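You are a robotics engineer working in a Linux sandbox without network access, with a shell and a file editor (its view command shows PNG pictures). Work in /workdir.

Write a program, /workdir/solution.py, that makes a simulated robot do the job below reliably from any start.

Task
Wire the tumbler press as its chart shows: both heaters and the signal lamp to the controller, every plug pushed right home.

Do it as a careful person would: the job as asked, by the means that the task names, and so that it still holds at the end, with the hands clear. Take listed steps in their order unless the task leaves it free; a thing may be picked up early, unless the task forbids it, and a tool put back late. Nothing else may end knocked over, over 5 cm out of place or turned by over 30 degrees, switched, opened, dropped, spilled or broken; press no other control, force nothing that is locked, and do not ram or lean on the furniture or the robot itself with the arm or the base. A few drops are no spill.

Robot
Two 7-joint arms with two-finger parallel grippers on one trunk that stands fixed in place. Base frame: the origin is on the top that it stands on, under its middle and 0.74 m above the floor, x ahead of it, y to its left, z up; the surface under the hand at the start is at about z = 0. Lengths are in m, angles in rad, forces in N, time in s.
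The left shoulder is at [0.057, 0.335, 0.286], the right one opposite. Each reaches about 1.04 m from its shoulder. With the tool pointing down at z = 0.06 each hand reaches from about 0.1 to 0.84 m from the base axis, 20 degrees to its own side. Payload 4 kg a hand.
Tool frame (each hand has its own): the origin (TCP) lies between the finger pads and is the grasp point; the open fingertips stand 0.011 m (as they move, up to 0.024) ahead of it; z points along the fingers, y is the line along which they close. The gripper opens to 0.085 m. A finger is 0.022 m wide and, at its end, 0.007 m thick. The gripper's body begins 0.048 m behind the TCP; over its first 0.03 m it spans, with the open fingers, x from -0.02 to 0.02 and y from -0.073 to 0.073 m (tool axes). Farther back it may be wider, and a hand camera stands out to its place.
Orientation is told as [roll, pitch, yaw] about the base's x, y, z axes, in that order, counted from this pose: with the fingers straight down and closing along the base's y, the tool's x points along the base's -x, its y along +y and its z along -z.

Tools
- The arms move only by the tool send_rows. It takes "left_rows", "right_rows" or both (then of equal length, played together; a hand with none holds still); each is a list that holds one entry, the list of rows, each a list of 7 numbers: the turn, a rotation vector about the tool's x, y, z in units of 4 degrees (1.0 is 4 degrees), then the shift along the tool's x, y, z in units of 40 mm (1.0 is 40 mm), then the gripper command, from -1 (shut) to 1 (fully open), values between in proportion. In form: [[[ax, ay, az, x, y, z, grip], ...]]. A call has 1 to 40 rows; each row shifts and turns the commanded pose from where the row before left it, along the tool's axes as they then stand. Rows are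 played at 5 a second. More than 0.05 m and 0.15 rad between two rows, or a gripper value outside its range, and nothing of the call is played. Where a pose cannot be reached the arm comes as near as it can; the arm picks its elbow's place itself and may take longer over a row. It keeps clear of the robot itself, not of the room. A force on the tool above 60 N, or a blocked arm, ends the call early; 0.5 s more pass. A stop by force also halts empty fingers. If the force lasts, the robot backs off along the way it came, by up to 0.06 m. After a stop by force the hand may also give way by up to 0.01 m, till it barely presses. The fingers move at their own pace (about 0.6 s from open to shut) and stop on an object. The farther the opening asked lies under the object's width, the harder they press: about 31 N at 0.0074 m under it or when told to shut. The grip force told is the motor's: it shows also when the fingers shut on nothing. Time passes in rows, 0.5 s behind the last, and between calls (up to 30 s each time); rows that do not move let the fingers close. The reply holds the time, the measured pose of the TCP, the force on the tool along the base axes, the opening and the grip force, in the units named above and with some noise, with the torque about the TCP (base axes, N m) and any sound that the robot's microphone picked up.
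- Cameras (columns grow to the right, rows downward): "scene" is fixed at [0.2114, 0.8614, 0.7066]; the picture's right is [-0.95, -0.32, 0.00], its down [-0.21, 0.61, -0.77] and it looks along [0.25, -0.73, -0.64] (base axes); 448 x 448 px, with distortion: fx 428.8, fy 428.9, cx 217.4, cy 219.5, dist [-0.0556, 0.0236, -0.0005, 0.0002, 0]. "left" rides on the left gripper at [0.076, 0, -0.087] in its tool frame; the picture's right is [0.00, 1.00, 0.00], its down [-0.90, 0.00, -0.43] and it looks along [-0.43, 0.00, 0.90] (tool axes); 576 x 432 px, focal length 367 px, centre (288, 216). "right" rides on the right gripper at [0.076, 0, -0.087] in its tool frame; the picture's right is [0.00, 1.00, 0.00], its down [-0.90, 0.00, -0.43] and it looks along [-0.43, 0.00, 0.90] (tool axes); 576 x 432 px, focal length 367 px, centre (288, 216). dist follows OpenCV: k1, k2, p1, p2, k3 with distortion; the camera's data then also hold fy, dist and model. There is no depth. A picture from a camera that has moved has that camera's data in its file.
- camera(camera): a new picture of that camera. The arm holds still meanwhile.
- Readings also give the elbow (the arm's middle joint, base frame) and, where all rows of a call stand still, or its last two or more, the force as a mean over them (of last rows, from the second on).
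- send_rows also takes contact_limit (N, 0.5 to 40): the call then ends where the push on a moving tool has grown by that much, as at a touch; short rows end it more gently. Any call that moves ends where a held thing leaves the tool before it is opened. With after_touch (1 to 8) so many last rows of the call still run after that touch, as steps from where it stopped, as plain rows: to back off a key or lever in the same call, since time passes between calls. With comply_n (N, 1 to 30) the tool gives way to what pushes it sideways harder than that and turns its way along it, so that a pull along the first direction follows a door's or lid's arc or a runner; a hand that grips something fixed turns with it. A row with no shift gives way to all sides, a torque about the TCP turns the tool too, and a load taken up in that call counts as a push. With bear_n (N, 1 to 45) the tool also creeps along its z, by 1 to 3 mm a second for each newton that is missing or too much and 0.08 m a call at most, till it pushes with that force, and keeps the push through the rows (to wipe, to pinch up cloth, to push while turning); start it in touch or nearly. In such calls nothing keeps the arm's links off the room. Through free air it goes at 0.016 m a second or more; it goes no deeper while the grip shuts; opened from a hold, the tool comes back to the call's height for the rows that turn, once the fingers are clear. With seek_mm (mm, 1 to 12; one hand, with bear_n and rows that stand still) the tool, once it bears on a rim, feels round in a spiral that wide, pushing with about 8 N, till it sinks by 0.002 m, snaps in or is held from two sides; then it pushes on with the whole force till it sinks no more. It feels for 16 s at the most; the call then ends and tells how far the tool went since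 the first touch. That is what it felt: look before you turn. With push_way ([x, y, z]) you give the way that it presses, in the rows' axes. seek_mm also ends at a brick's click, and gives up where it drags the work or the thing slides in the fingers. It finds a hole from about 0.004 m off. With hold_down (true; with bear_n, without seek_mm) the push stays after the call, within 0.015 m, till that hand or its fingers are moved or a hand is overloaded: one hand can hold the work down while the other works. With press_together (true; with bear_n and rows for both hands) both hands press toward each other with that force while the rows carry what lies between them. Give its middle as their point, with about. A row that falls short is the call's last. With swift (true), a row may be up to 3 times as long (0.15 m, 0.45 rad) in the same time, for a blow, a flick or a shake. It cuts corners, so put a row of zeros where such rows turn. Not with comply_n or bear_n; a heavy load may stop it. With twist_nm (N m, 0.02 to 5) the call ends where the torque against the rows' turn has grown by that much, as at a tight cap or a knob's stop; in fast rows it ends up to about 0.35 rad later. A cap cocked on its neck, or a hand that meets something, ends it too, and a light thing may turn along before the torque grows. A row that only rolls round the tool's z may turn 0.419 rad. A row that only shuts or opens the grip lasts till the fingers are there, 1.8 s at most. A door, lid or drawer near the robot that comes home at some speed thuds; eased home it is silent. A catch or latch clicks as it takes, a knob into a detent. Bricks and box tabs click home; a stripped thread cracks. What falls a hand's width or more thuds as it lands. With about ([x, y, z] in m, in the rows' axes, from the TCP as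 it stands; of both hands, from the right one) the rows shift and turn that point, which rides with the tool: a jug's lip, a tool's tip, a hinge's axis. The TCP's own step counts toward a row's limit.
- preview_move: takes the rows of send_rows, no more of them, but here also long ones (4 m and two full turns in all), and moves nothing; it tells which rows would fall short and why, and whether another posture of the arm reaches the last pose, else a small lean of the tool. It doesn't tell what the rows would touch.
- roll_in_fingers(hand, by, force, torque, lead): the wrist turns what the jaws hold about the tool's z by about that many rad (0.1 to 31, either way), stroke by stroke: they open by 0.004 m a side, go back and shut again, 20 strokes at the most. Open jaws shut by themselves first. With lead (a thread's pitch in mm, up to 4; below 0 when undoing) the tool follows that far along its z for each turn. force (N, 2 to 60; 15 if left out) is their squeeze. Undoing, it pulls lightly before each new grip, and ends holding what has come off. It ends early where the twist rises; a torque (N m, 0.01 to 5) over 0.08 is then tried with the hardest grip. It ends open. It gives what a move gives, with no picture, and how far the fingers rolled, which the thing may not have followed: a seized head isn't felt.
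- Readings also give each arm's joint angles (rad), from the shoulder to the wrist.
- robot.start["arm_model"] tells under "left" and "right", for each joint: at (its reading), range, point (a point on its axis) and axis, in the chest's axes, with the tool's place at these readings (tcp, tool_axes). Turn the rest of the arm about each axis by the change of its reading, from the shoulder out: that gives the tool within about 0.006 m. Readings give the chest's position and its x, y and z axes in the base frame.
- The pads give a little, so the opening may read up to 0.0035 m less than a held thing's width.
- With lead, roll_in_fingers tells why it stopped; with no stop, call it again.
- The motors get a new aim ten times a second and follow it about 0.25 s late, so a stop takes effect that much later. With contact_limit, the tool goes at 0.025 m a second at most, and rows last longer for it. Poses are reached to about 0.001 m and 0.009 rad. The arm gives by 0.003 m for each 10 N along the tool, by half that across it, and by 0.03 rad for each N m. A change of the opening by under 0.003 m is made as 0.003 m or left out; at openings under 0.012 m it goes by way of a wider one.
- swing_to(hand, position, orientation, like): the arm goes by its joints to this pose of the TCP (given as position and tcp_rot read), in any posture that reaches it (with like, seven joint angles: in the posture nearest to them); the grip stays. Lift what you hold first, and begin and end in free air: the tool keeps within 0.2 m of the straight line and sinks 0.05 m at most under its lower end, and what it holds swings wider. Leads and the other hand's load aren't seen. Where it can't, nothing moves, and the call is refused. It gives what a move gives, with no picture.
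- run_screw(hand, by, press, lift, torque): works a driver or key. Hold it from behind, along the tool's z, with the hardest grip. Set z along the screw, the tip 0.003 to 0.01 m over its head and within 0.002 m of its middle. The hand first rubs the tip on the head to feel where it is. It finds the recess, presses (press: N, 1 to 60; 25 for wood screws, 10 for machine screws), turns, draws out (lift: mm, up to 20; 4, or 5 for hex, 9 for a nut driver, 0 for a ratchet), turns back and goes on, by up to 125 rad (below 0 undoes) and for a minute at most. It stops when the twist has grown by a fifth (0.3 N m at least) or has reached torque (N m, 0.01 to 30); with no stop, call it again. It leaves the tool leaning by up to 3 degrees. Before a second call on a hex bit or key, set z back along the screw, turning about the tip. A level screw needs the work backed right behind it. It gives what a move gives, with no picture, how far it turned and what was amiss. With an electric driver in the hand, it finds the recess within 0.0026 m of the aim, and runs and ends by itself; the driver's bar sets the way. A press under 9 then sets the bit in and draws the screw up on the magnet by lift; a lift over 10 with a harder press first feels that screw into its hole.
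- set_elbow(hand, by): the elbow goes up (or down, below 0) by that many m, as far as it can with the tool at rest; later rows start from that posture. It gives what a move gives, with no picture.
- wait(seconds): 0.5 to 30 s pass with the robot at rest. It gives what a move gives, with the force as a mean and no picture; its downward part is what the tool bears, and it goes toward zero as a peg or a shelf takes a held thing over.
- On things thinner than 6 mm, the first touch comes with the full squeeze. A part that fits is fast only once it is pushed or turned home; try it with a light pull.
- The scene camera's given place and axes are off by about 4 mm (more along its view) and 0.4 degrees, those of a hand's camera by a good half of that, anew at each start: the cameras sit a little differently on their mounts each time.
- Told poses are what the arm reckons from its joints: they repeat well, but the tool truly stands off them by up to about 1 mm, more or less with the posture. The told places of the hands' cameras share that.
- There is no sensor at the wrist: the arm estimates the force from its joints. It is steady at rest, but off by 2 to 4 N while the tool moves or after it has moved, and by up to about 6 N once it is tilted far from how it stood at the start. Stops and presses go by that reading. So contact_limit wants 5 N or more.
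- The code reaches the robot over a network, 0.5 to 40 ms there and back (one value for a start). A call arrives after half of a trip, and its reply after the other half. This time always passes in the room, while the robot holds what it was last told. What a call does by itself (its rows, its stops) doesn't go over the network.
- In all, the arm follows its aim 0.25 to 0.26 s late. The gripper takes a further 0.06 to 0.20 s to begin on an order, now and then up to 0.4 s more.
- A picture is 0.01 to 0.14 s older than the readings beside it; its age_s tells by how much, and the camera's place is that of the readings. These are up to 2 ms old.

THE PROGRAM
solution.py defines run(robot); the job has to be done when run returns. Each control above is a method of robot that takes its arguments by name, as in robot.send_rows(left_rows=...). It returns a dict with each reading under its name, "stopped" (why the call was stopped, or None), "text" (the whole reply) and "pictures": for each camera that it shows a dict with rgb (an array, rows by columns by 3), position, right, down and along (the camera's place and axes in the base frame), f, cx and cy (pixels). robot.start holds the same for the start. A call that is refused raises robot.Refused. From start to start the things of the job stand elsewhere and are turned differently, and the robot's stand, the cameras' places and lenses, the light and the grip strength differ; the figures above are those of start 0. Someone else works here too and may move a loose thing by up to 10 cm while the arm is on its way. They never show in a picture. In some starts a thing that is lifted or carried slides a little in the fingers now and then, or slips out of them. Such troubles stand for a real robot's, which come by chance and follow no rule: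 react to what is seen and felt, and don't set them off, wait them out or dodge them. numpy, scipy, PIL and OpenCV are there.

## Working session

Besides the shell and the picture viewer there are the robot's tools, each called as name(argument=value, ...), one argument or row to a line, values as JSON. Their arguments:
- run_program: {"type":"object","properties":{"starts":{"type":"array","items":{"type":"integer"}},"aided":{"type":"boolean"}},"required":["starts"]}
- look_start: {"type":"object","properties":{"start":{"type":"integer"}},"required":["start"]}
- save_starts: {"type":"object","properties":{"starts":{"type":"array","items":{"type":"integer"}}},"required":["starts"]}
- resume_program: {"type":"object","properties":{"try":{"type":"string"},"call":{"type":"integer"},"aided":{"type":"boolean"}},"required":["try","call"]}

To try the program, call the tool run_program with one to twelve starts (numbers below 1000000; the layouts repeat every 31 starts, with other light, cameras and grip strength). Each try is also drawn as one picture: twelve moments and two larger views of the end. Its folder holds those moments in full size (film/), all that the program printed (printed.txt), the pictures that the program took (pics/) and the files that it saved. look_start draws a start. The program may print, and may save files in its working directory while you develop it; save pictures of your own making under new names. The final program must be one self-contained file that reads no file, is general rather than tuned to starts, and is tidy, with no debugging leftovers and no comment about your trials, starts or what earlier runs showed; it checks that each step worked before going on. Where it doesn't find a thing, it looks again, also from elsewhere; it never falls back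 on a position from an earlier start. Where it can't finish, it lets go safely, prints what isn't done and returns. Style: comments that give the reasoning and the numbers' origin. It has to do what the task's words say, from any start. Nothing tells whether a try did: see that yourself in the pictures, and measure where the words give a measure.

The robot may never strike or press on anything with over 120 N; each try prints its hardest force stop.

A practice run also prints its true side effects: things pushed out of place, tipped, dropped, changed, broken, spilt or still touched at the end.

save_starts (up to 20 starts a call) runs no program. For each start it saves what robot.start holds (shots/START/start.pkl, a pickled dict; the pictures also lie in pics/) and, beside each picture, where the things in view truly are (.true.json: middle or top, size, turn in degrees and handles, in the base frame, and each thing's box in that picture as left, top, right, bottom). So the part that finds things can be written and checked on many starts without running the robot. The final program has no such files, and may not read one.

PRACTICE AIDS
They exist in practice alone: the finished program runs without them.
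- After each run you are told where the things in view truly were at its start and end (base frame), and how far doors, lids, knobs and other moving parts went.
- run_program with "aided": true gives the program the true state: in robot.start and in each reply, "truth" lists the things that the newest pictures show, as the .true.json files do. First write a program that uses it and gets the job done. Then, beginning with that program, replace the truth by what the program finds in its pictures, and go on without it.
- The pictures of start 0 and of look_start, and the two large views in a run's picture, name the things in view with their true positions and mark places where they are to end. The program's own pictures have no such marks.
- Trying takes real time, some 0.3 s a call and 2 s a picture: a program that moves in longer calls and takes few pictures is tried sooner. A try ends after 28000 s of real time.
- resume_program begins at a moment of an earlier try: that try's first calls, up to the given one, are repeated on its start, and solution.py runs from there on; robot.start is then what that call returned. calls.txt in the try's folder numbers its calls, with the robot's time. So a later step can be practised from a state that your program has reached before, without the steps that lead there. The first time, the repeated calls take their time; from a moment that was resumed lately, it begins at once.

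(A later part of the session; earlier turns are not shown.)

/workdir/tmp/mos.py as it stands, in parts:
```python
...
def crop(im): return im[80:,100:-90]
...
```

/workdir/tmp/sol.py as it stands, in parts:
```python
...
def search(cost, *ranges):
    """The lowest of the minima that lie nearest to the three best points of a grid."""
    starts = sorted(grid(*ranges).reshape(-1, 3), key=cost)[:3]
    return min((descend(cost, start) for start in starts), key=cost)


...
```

run_program(
  starts=[100,101,102,103,104,105,106,107,108,109,110,111],
)

```text
start 100: the program ran to its end; ended at 972 s after 540 calls; force stops 0; side effects: none; picture: runs/028_start100/film.png
truly, at the start (base frame, m): heater lead middle [0.578, -0.033, 0.004]; heater plug middle [0.715, -0.161, 0.008], turned -133.0 degrees; heater plug middle [0.442, 0.095, 0.008], turned 47.0 degrees; probe lead middle [0.668, -0.161, 0.003]; probe plug middle [0.808, -0.288, 0.006], turned -132.0 degrees; probe plug middle [0.528, -0.034, 0.006], turned 48.0 degrees; lamp lead middle [0.578, 0.027, 0.003]; lamp plug middle [0.713, -0.101, 0.006], turned -134.0 degrees; lamp plug middle [0.443, 0.156, 0.006], turned 46.0 degrees; heater lead middle [0.331, 0.184, 0.004]; heater plug middle [0.412, 0.016, 0.008], turned -154.0 degrees; heater plug middle [0.249, 0.352, 0.008], turned 26.0 degrees; probe lead middle [0.447, 0.189, 0.003]; probe plug middle [0.588, 0.062, 0.007], turned -132.0 degrees
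truly, at the end (base frame, m): heater lead middle [0.598, -0.107, 0.026]; heater plug middle [0.605, -0.24, 0.045], turned 134.0 degrees; heater plug middle [0.48, -0.115, 0.045], turned 135.0 degrees; probe lead middle [0.564, -0.071, 0.024]; probe plug middle [0.565, -0.203, 0.045], turned 135.0 degrees; probe plug middle [0.445, -0.083, 0.045], turned 135.0 degrees; lamp lead middle [0.398, 0.089, 0.023]; lamp plug middle [0.413, -0.047, 0.045], turned 135.0 degrees; lamp plug middle [0.275, 0.091, 0.045], turned 134.0 degrees; heater lead middle [0.339, 0.125, 0.028]; heater plug middle [0.379, -0.013, 0.045], turned 135.0 degrees; heater plug middle [0.195, 0.171, 0.045], turned 135.0 degrees; probe lead middle [0.301, 0.156, 0.033]; probe plug middle [0.343, 0.019, 0.045], turned 135.0 degrees; probe plug middle [0.155, 0.207, 0.045], turned 135.0 degrees
All ten plugs are home.

start 101: the program ran to its end; ended at 907 s after 505 calls; force stops 0; side effects: none; picture: runs/028_start101/film.png
truly, at the start (base frame, m): heater lead middle [0.627, -0.222, 0.004]; heater plug middle [0.758, -0.355, 0.008], turned -136.0 degrees; heater plug middle [0.497, -0.088, 0.008], turned 44.0 degrees; probe lead middle [0.7, -0.187, 0.003]; probe plug middle [0.84, -0.315, 0.006], turned -133.0 degrees; probe plug middle [0.562, -0.058, 0.006], turned 47.0 degrees; lamp lead middle [0.618, -0.019, 0.003]; lamp plug middle [0.745, -0.156, 0.006], turned -137.0 degrees; lamp plug middle [0.498, 0.125, 0.006], turned 37.0 degrees; heater lead middle [0.331, 0.11, 0.004]; heater plug middle [0.457, -0.028, 0.008], turned -138.0 degrees; heater plug middle [0.205, 0.248, 0.008], turned 42.0 degrees; probe lead middle [0.403, 0.18, 0.003]; probe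 plug middle [0.528, 0.039, 0.007], turned -135.0 degrees; probe plug middle [0.278, 0.322, 0.007], turned 42.0 degrees
truly, at the end (base frame, m): heater lead middle [0.634, -0.142, 0.027]; heater plug middle [0.64, -0.275, 0.045], turned 135.0 degrees; heater plug middle [0.516, -0.151, 0.045], turned 134.0 degrees; probe lead middle [0.599, -0.105, 0.025]; probe plug middle [0.6, -0.238, 0.045], turned 136.0 degrees; probe plug middle [0.48, -0.118, 0.045], turned 135.0 degrees; lamp lead middle [0.434, 0.054, 0.025]; lamp plug middle [0.448, -0.083, 0.045], turned 135.0 degrees; lamp plug middle [0.31, 0.055, 0.045], turned 135.0 degrees; heater lead middle [0.375, 0.09, 0.03]; heater plug middle [0.414, -0.048, 0.045], turned 136.0 degrees; heater plug middle [0.23, 0.135, 0.045], turned 135.0 degrees; probe lead middle [0.339, 0.124, 0.032]; probe plug middle [0.378, -0.016, 0.045], turned 135.0 degrees; probe plug middle [0.19, 0.172, 0.045], turned 134.0 degrees
All ten plugs are home.

start 102: the program ran to its end; ended at 1005 s after 551 calls; force stops 0; side effects: none; picture: runs/028_start102/film.png
truly, at the start (base frame, m): heater lead middle [0.554, -0.224, 0.004]; heater plug middle [0.666, -0.373, 0.008], turned -143.0 degrees; heater plug middle [0.441, -0.075, 0.008], turned 37.0 degrees; probe lead middle [0.591, -0.117, 0.003]; probe plug middle [0.707, -0.265, 0.006], turned -142.0 degrees; probe plug middle [0.475, 0.033, 0.006], turned 38.0 degrees; lamp lead middle [0.516, 0.022, 0.003]; lamp plug middle [0.651, -0.107, 0.006], turned -134.0 degrees; lamp plug middle [0.381, 0.15, 0.006], turned 46.0 degrees; heater lead middle [0.257, 0.13, 0.005]; heater plug middle [0.376, -0.013, 0.008], turned -139.0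 degrees; heater plug middle [0.135, 0.272, 0.008], turned 40.0 degrees; probe lead middle [0.298, 0.079, 0.003]; probe plug middle [0.458, -0.021, 0.007], turned -122.0 degrees; probe plug middle [0.138, 0.18, 0.007], turned 58.0 degrees
truly, at the end (base frame, m): heater lead middle [0.597, -0.177, 0.026]; heater plug middle [0.605, -0.31, 0.045], turned 135.0 degrees; heater plug middle [0.48, -0.186, 0.045], turned 135.0 degrees; probe lead middle [0.562, -0.14, 0.026]; probe plug middle [0.565, -0.274, 0.045], turned 135.0 degrees; probe plug middle [0.445, -0.153, 0.045], turned 135.0 degrees; lamp lead middle [0.4, 0.018, 0.024]; lamp plug middle [0.412, -0.118, 0.045], turned 135.0 degrees; lamp plug middle [0.275, 0.02, 0.045], turned 136.0 degrees; heater lead middle [0.339, 0.055, 0.029]; heater plug middle [0.379, -0.084, 0.045], turned 135.0 degrees; heater plug middle [0.195, 0.1, 0.045], turned 136.0 degrees; probe lead middle [0.299, 0.084, 0.022]; probe plug middle [0.343, -0.052, 0.045], turned 135.0 degrees; probe plug middle [0.155, 0.136, 0.045], turned 134.0 degrees
All ten plugs are home.

start 103: the program ran to its end; ended at 936 s after 515 calls; force stops 0; side effects: none; picture: runs/028_start103/film.png
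truly, at the start (base frame, m): heater lead middle [0.556, -0.171, 0.004]; heater plug middle [0.661, -0.325, 0.008], turned -146.0 degrees; heater plug middle [0.451, -0.017, 0.008], turned 34.0 degrees; probe lead middle [0.663, -0.106, 0.003]; probe plug middle [0.786, -0.249, 0.006], turned -139.0 degrees; probe plug middle [0.54, 0.038, 0.006], turned 41.0 degrees; lamp lead middle [0.483, 0.071, 0.003]; lamp plug middle [0.618, -0.057, 0.006], turned -134.0 degrees; lamp plug middle [0.348, 0.2, 0.006], turned 46.0 degrees; heater lead middle [0.302, 0.03, 0.004]; heater plug middle [0.443, -0.093, 0.008], turned -131.0 degrees; heater plug middle [0.161, 0.152, 0.008], turned 49.0 degrees; probe lead middle [0.324, 0.17, 0.003]; probe plug middle [0.463, 0.043, 0.007], turned -132.0 degrees; probe plug middle [0.185, 0.298, 0.007], turned 48.0 degrees
truly, at the end (base frame, m): heater lead middle [0.598, -0.177, 0.027]; heater plug middle [0.605, -0.31, 0.045], turned 135.0 degrees; heater plug middle [0.48, -0.186, 0.045], turned 135.0 degrees; probe lead middle [0.563, -0.14, 0.025]; probe plug middle [0.565, -0.273, 0.045], turned 136.0 degrees; probe plug middle [0.445, -0.153, 0.045], turned 135.0 degrees; lamp lead middle [0.398, 0.019, 0.025]; lamp plug middle [0.413, -0.118, 0.045], turned 135.0 degrees; lamp plug middle [0.275, 0.02, 0.045], turned 135.0 degrees; heater lead middle [0.34, 0.053, 0.029]; heater plug middle [0.378, -0.084, 0.045], turned 135.0 degrees; heater plug middle [0.195, 0.1, 0.045], turned 134.0 degrees; probe lead middle [0.304, 0.088, 0.031]; probe plug middle [0.343, -0.052, 0.045], turned 135.0 degrees; probe plug middle [0.155, 0.136, 0.045], turned 134.0 degrees
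All ten plugs are home.

start 104: the program ran to its end; ended at 1324 s after 708 calls; force stops 0; side effects: none; picture: runs/028_start104/film.png
truly, at the start (base frame, m): heater lead middle [0.277, -0.11, 0.004]; heater plug middle [0.12, -0.212, 0.008], turned 123.0 degrees; heater plug middle [0.433, -0.008, 0.008], turned -57.0 degrees; probe lead middle [0.145, -0.165, 0.003]; probe plug middle [0.283, -0.035, 0.006], turned -48.0 degrees; lamp lead middle [0.496, -0.049, 0.003]; lamp plug middle [0.349, -0.164, 0.006], turned 128.0 degrees; lamp plug middle [0.643, 0.066, 0.006], turned -52.0 degrees; heater lead middle [0.591, 0.083, 0.004]; heater plug middle [0.451, -0.038, 0.008], turned 126.0 degrees; heater plug middle [0.723, 0.215, 0.008], turned -44.0 degrees; probe lead middle [0.614, 0.208, 0.003]; probe plug middle [0.501, 0.056, 0.007], turned 143.0 degrees; probe plug middle [0.726, 0.36, 0.007], turned -37.0 degrees
truly, at the end (base frame, m): heater lead middle [0.248, -0.174, 0.028]; heater plug middle [0.114, -0.18, 0.045], turned 45.0 degrees; heater plug middle [0.238, -0.056, 0.045], turned 45.0 degrees; probe lead middle [0.286, -0.133, 0.023]; probe plug middle [0.151, -0.141, 0.045], turned 45.0 degrees; probe plug middle [0.271, -0.021, 0.045], turned 45.0 degrees; lamp lead middle [0.443, 0.026, 0.025]; lamp plug middle [0.306, 0.011, 0.045], turned 45.0 degrees; lamp plug middle [0.444, 0.149, 0.045], turned 45.0 degrees; heater lead middle [0.478, 0.083, 0.031]; heater plug middle [0.34, 0.046, 0.045], turned 45.0 degrees; heater plug middle [0.524, 0.229, 0.045], turned 43.0 degrees; probe lead middle [0.512, 0.122, 0.028]; probe plug middle [0.373, 0.081, 0.045], turned 45.0 degrees; probe plug middle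 [0.561, 0.269, 0.045], turned 45.0 degrees
controller PROBE A: the fingers closed to 0.0 mm
All ten plugs are home.

start 105: the program ran to its end; ended at 1156 s after 620 calls; force stops 0; side effects: none; picture: runs/028_start105/film.png
truly, at the start (base frame, m): heater lead middle [0.217, -0.108, 0.004]; heater plug middle [0.074, -0.229, 0.008], turned 130.0 degrees; heater plug middle [0.359, 0.012, 0.008], turned -50.0 degrees; probe lead middle [0.322, -0.154, 0.004]; probe plug middle [0.209, -0.305, 0.006], turned 142.0 degrees; probe plug middle [0.438, -0.004, 0.006], turned -43.0 degrees; lamp lead middle [0.444, -0.055, 0.003]; lamp plug middle [0.311, -0.181, 0.006], turned 141.0 degrees; lamp plug middle [0.584, 0.066, 0.006], turned -48.0 degrees; heater lead middle [0.543, 0.198, 0.004]; heater plug middle [0.423, 0.055, 0.008], turned 141.0 degrees; heater plug middle [0.677, 0.323, 0.008], turned -55.0 degrees; probe lead middle [0.644, 0.331, 0.003]; probe plug middle [0.511, 0.196, 0.007], turned 134.0 degrees; probe plug middle [0.774, 0.467, 0.007], turned -44.0 degrees
truly, at the end (base frame, m): heater lead middle [0.317, -0.108, 0.029]; heater plug middle [0.185, -0.11, 0.045], turned 47.0 degrees; heater plug middle [0.309, 0.014, 0.045], turned 44.0 degrees; probe lead middle [0.344, -0.077, 0.026]; probe plug middle [0.221, -0.07, 0.045], turned 45.0 degrees; probe plug middle [0.342, 0.05, 0.045], turned 46.0 degrees; lamp lead middle [0.509, 0.091, 0.022]; lamp plug middle [0.377, 0.082, 0.045], turned 44.0 degrees; lamp plug middle [0.515, 0.219, 0.045], turned 43.0 degrees; heater lead middle [0.549, 0.156, 0.027]; heater plug middle [0.411, 0.117, 0.045], turned 46.0 degrees; heater plug middle [0.595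, 0.3, 0.045], turned 45.0 degrees; probe lead middle [0.585, 0.193, 0.029]; probe plug middle [0.443, 0.152, 0.045], turned 45.0 degrees; probe plug middle [0.632, 0.34, 0.045], turned 44.0 degrees
All ten plugs are home.

start 106: the program ran to its end; ended at 1178 s after 625 calls; force stops 0; side effects: none; picture: runs/028_start106/film.png
truly, at the start (base frame, m): heater lead middle [0.512, -0.175, 0.004]; heater plug middle [0.661, -0.287, 0.008], turned -126.0 degrees; heater plug middle [0.368, -0.054, 0.008], turned 47.0 degrees; probe lead middle [0.629, -0.284, 0.003]; probe plug middle [0.758, -0.422, 0.006], turned -137.0 degrees; probe plug middle [0.501, -0.145, 0.006], turned 43.0 degrees; lamp lead middle [0.48, 0.02, 0.003]; lamp plug middle [0.639, -0.077, 0.006], turned -121.0 degrees; lamp plug middle [0.321, 0.117, 0.006], turned 59.0 degrees; heater lead middle [0.275, 0.089, 0.004]; heater plug middle [0.418, -0.031, 0.008], turned -130.0 degrees; heater plug middle [0.132, 0.209, 0.008], turned 50.0 degrees; probe lead middle [0.418, 0.123, 0.003]; probe plug middle [0.57, 0.011, 0.007], turned -126.0 degrees; probe plug middle [0.265, 0.235, 0.007], turned 54.0 degrees
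truly, at the end (base frame, m): heater lead middle [0.598, -0.176, 0.031]; heater plug middle [0.605, -0.31, 0.045], turned 136.0 degrees; heater plug middle [0.48, -0.186, 0.045], turned 135.0 degrees; probe lead middle [0.568, -0.184, 0.027]; probe plug middle [0.565, -0.273, 0.045], turned 136.0 degrees; probe plug middle [0.445, -0.154, 0.045], turned -46.0 degrees; lamp lead middle [0.396, 0.019, 0.023]; lamp plug middle [0.412, -0.118, 0.045], turned 135.0 degrees; lamp plug middle [0.275, 0.02, 0.045], turned 135.0 degrees; heater lead middle [0.34, 0.054, 0.03]; heater plug middle [0.379, -0.084, 0.045], turned 135.0 degrees; heater plug middle [0.195, 0.1, 0.045], turned 135.0 degrees; probe lead middle [0.304, 0.089, 0.034]; probe plug middle [0.343, -0.052, 0.045], turned 135.0 degrees; probe plug middle [0.155, 0.136, 0.045], turned 134.0 degrees
controller HEAT B: a cable lies across the plug
All ten plugs are home.

start 107: the program ran to its end; ended at 908 s after 506 calls; force stops 0; side effects: none; picture: runs/028_start107/film.png
truly, at the start (base frame, m): heater lead middle [0.291, -0.188, 0.004]; heater plug middle [0.226, -0.36, 0.008], turned 167.0 degrees; heater plug middle [0.395, -0.032, 0.008], turned -40.0 degrees; probe lead middle [0.22, -0.23, 0.003]; probe plug middle [0.112, -0.385, 0.006], turned 149.0 degrees; probe plug middle [0.327, -0.075, 0.006], turned -38.0 degrees; lamp lead middle [0.464, -0.152, 0.003]; lamp plug middle [0.348, -0.298, 0.006], turned 141.0 degrees; lamp plug middle [0.58, -0.006, 0.006], turned -39.0 degrees; heater lead middle [0.586, 0.059, 0.004]; heater plug middle [0.434, -0.05, 0.008], turned 126.0 degrees; heater plug middle [0.737, 0.167, 0.008], turned -54.0 degrees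; probe lead middle [0.664, 0.225, 0.003]; probe plug middle [0.568, 0.063, 0.007], turned 149.0 degrees; probe plug middle [0.76, 0.388, 0.007], turned -31.0 degrees
truly, at the end (base frame, m): heater lead middle [0.319, -0.172, 0.026]; heater plug middle [0.185, -0.18, 0.045], turned 46.0 degrees; heater plug middle [0.309, -0.056, 0.045], turned 46.0 degrees; probe lead middle [0.354, -0.14, 0.025]; probe plug middle [0.221, -0.141, 0.045], turned 45.0 degrees; probe plug middle [0.341, -0.021, 0.045], turned 44.0 degrees; lamp lead middle [0.514, 0.026, 0.025]; lamp plug middle [0.377, 0.012, 0.045], turned 45.0 degrees; lamp plug middle [0.515, 0.149, 0.045], turned 44.0 degrees; heater lead middle [0.55, 0.084, 0.031]; heater plug middle [0.411, 0.046, 0.045], turned 45.0 degrees; heater plug middle [0.595, 0.229, 0.045], turned 45.0 degrees; probe lead middle [0.582, 0.121, 0.029]; probe plug middle [0.444, 0.081, 0.045], turned 46.0 degrees; probe plug middle [0.631, 0.269, 0.045], turned 44.0 degrees
All ten plugs are home.

start 108: the program ran to its end; ended at 1134 s after 609 calls; force stops 0; side effects: none; picture: runs/028_start108/film.png
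truly, at the start (base frame, m): heater lead middle [0.622, -0.164, 0.004]; heater plug middle [0.771, -0.274, 0.008], turned -123.0 degrees; heater plug middle [0.489, -0.031, 0.008], turned 39.0 degrees; probe lead middle [0.662, -0.132, 0.003]; probe plug middle [0.816, -0.242, 0.006], turned -125.0 degrees; probe plug middle [0.519, -0.007, 0.006], turned 44.0 degrees; lamp lead middle [0.425, -0.035, 0.003]; lamp plug middle [0.575, -0.147, 0.006], turned -126.0 degrees; lamp plug middle [0.276, 0.076, 0.006], turned 54.0 degrees; heater lead middle [0.247, 0.133, 0.004]; heater plug middle [0.393, 0.018, 0.008], turned -128.0 degrees; heater plug middle [0.1, 0.249, 0.008], turned 52.0 degrees; probe lead middle [0.293, 0.186, 0.003]; probe plug middle [0.446, 0.076, 0.007], turned -126.0 degrees; probe plug middle [0.139, 0.297, 0.007], turned 54.0 degrees
truly, at the end (base frame, m): heater lead middle [0.598, -0.176, 0.029]; heater plug middle [0.605, -0.31, 0.045], turned 135.0 degrees; heater plug middle [0.48, -0.186, 0.045], turned 135.0 degrees; probe lead middle [0.562, -0.141, 0.023]; probe plug middle [0.565, -0.274, 0.045], turned 134.0 degrees; probe plug middle [0.445, -0.154, 0.045], turned 134.0 degrees; lamp lead middle [0.398, 0.018, 0.023]; lamp plug middle [0.413, -0.118, 0.045], turned 134.0 degrees; lamp plug middle [0.275, 0.02, 0.045], turned 135.0 degrees; heater lead middle [0.341, 0.056, 0.032]; heater plug middle [0.378, -0.083, 0.045], turned 137.0 degrees; heater plug middle [0.195, 0.1, 0.045], turned 135.0 degrees; probe lead middle [0.304, 0.089, 0.034]; probe plug middle [0.343, -0.051, 0.045], turned 136.0 degrees; probe plug middle [0.155, 0.136, 0.045], turned 134.0 degrees
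All ten plugs are home.

start 109: the program ran to its end; ended at 1179 s after 633 calls; force stops 0; side effects: none; picture: runs/028_start109/film.png
truly, at the start (base frame, m): heater lead middle [0.646, -0.146, 0.004]; heater plug middle [0.769, -0.286, 0.008], turned -139.0 degrees; heater plug middle [0.522, -0.006, 0.008], turned 41.0 degrees; probe lead middle [0.75, -0.155, 0.003]; probe plug middle [0.902, -0.267, 0.006], turned -127.0 degrees; probe plug middle [0.599, -0.041, 0.006], turned 53.0 degrees; lamp lead middle [0.538, 0.073, 0.003]; lamp plug middle [0.673, -0.056, 0.006], turned -134.0 degrees; lamp plug middle [0.403, 0.202, 0.006], turned 46.0 degrees; heater lead middle [0.298, 0.155, 0.004]; heater plug middle [0.421, 0.014, 0.008], turned -139.0 degrees; heater plug middle [0.176, 0.296, 0.008], turned 41.0 degrees; probe lead middle [0.396, 0.186, 0.003]; probe plug middle [0.532, 0.054, 0.007], turned -134.0 degrees; probe plug middle [0.26, 0.317, 0.007], turned 46.0 degrees
truly, at the end (base frame, m): heater lead middle [0.668, -0.176, 0.028]; heater plug middle [0.675, -0.31, 0.045], turned 135.0 degrees; heater plug middle [0.551, -0.186, 0.045], turned 135.0 degrees; probe lead middle [0.629, -0.14, 0.022]; probe plug middle [0.636, -0.274, 0.045], turned 134.0 degrees; probe plug middle [0.516, -0.154, 0.045], turned 134.0 degrees; lamp lead middle [0.467, 0.019, 0.023]; lamp plug middle [0.483, -0.118, 0.045], turned 135.0 degrees; lamp plug middle [0.346, 0.02, 0.045], turned 135.0 degrees; heater lead middle [0.411, 0.056, 0.029]; heater plug middle [0.449, -0.083, 0.045], turned 138.0 degrees; heater plug middle [0.266, 0.1, 0.045], turned 134.0 degrees; probe lead middle [0.375, 0.089, 0.035]; probe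 plug middle [0.414, -0.052, 0.045], turned 135.0 degrees; probe plug middle [0.226, 0.136, 0.045], turned 134.0 degrees
All ten plugs are home.

start 110: the program ran to its end; ended at 1083 s after 594 calls; force stops 0; side effects: none; picture: runs/028_start110/film.png
truly, at the start (base frame, m): heater lead middle [0.598, -0.168, 0.004]; heater plug middle [0.749, -0.278, 0.008], turned -126.0 degrees; heater plug middle [0.447, -0.058, 0.008], turned 54.0 degrees; probe lead middle [0.715, -0.192, 0.003]; probe plug middle [0.843, -0.33, 0.006], turned -137.0 degrees; probe plug middle [0.587, -0.053, 0.006], turned 43.0 degrees; lamp lead middle [0.509, 0.076, 0.003]; lamp plug middle [0.638, -0.059, 0.006], turned -136.0 degrees; lamp plug middle [0.38, 0.211, 0.006], turned 44.0 degrees; heater lead middle [0.37, 0.126, 0.004]; heater plug middle [0.497, -0.01, 0.008], turned -138.0 degrees; heater plug middle [0.244, 0.263, 0.008], turned 42.0 degrees; probe lead middle [0.302, 0.195, 0.003]; probe plug middle [0.435, 0.062, 0.006], turned -136.0 degrees; probe plug middle [0.166, 0.326, 0.007], turned 46.0 degrees
truly, at the end (base frame, m): heater lead middle [0.668, -0.176, 0.028]; heater plug middle [0.675, -0.31, 0.045], turned 135.0 degrees; heater plug middle [0.551, -0.186, 0.045], turned 135.0 degrees; probe lead middle [0.633, -0.142, 0.025]; probe plug middle [0.636, -0.274, 0.045], turned 134.0 degrees; probe plug middle [0.515, -0.153, 0.045], turned 136.0 degrees; lamp lead middle [0.468, 0.018, 0.024]; lamp plug middle [0.483, -0.118, 0.045], turned 135.0 degrees; lamp plug middle [0.346, 0.02, 0.045], turned 135.0 degrees; heater lead middle [0.41, 0.053, 0.027]; heater plug middle [0.449, -0.084, 0.045], turned 135.0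 degrees; heater plug middle [0.265, 0.1, 0.045], turned 135.0 degrees; probe lead middle [0.372, 0.09, 0.03]; probe plug middle [0.414, -0.052, 0.045], turned 134.0 degrees; probe plug middle [0.226, 0.136, 0.045], turned 135.0 degrees
All ten plugs are home.

start 111: the program ran to its end; ended at 927 s after 522 calls; force stops 0; side effects: none; picture: runs/028_start111/film.png
truly, at the start (base frame, m): heater lead middle [0.251, -0.088, 0.004]; heater plug middle [0.087, -0.178, 0.008], turned 119.0 degrees; heater plug middle [0.415, 0.001, 0.008], turned -61.0 degrees; probe lead middle [0.334, -0.176, 0.003]; probe plug middle [0.22, -0.326, 0.006], turned 143.0 degrees; probe plug middle [0.449, -0.026, 0.006], turned -37.0 degrees; lamp lead middle [0.574, 0.026, 0.003]; lamp plug middle [0.459, -0.121, 0.006], turned 142.0 degrees; lamp plug middle [0.689, 0.173, 0.006], turned -38.0 degrees; heater lead middle [0.639, 0.182, 0.006]; heater plug middle [0.522, 0.036, 0.008], turned 141.0 degrees; heater plug middle [0.755, 0.329, 0.008], turned -36.0 degrees; probe lead middle [0.687, 0.28, 0.003]; probe plug middle [0.579, 0.131, 0.006], turned 138.0 degrees; probe plug middle [0.787, 0.437, 0.007], turned -34.0 degrees
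truly, at the end (base frame, m): heater lead middle [0.318, -0.104, 0.026]; heater plug middle [0.185, -0.11, 0.045], turned 45.0 degrees; heater plug middle [0.309, 0.014, 0.045], turned 43.0 degrees; probe lead middle [0.354, -0.069, 0.024]; probe plug middle [0.221, -0.07, 0.045], turned 45.0 degrees; probe plug middle [0.341, 0.05, 0.045], turned 44.0 degrees; lamp lead middle [0.514, 0.096, 0.026]; lamp plug middle [0.377, 0.082, 0.045], turned 44.0 degrees; lamp plug middle [0.515, 0.22, 0.045], turned 45.0 degrees; heater lead middle [0.549, 0.154, 0.031]; heater plug middle [0.411, 0.116, 0.045], turned 45.0 degrees; heater plug middle [0.595, 0.3, 0.045], turned 44.0 degrees; probe lead middle [0.583, 0.193, 0.029]; probe plug middle [0.444, 0.152, 0.045], turned 45.0 degrees; probe plug middle [0.632, 0.34, 0.045], turned 46.0 degrees
All ten plugs are home.
```

View /workdir/runs/028_start106/film.png

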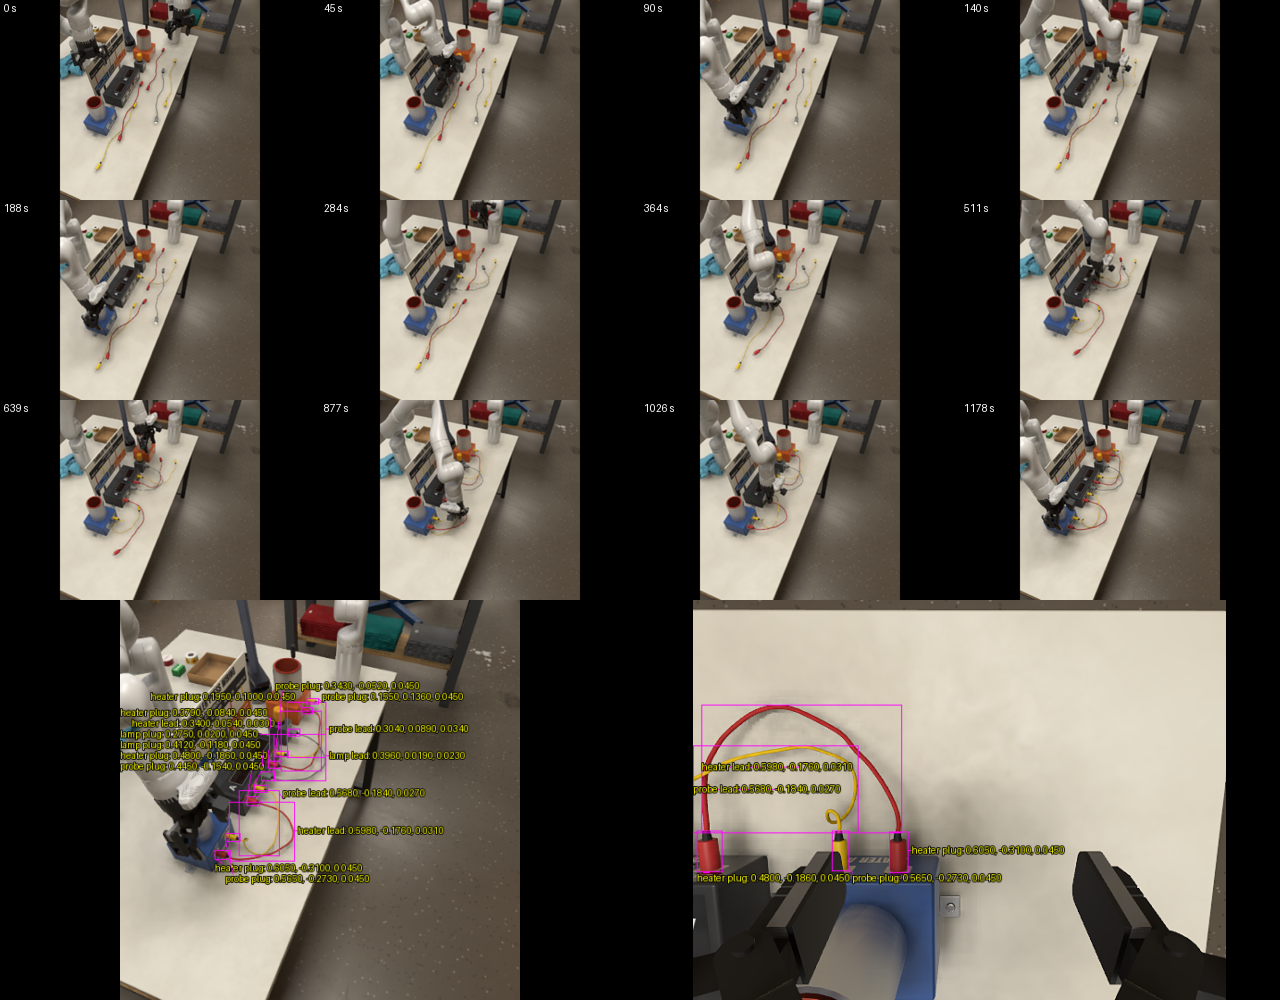

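```bash
cd /workdir; ls runs/028_start106 runs/028_start106/film; ls runs/028_start106/pics | tail -12; grep -il -E "heard: *(thud|pop|crack)" runs/028*/calls.txt; head -5 runs/028_start106/calls.txt | cut -c1-200
```

```text
runs/028_start106:
calls.txt
film
film.png
pics
printed.txt
solution.py

runs/028_start106/film:
00_0s.png
01_45s.png
02_90s.png
03_140s.png
04_188s.png
05_284s.png
06_364s.png
07_511s.png
08_639s.png
09_877s.png
10_1026s.png
11_1178s.png
536_right.json
536_right.png
538_right.json
538_right.png
670_right.json
670_right.png
672_right.json
672_right.png
674_right.json
674_right.png
676_right.json
676_right.png
1 1.7 s send_rows
2 3.9 s send_rows
3 3.9 s camera
4 4.0 s camera
5 10.8 s send_rows
```

```bash
cd /workdir && cat > tmp/endm.py <<'E'
import sys,glob,re
from PIL import Image
# last survey pictures of tries: endm.py RUNPREFIX...
rows=[]
for pre in sys.argv[1:]:
    for d in sorted(glob.glob(f'/workdir/runs/{pre}*')):
        fs=sorted(glob.glob(d+'/pics/*.png'),key=lambda f:int(re.search(r'/(\d+)_[a-z]+\.png',f).group(1)))[-4:]
        rows.append([Image.open(f).convert('RGB').crop((0,60,576,330)) for f in fs])
if len(rows)==1:
    r=rows[0]; m=Image.new('RGB',(1152,540))
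    for i,im in enumerate(r): m.paste(im,(576*(i%2),270*(i//2)))
    m=m.resize((1728,810),Image.LANCZOS)
else:
    w,h=432,202; m=Image.new('RGB',(4*w,h*len(rows)))
    for j,r in enumerate(rows):
        for i,im in enumerate(r): m.paste(im.resize((w,h),Image.LANCZOS),(w*i,h*j))
m.save('/workdir/tmp/m.png')
E
python3 tmp/endm.py 028_start106; tail -5 runs/028_start106/calls.txt; cat runs/028_start106/printed.txt
```

```text
621 1172.0 s camera
622 1175.0 s send_rows
623 1175.1 s camera
624 1178.1 s send_rows
625 1178.2 s camera
controller HEAT B: a cable lies across the plug
All ten plugs are home.
```

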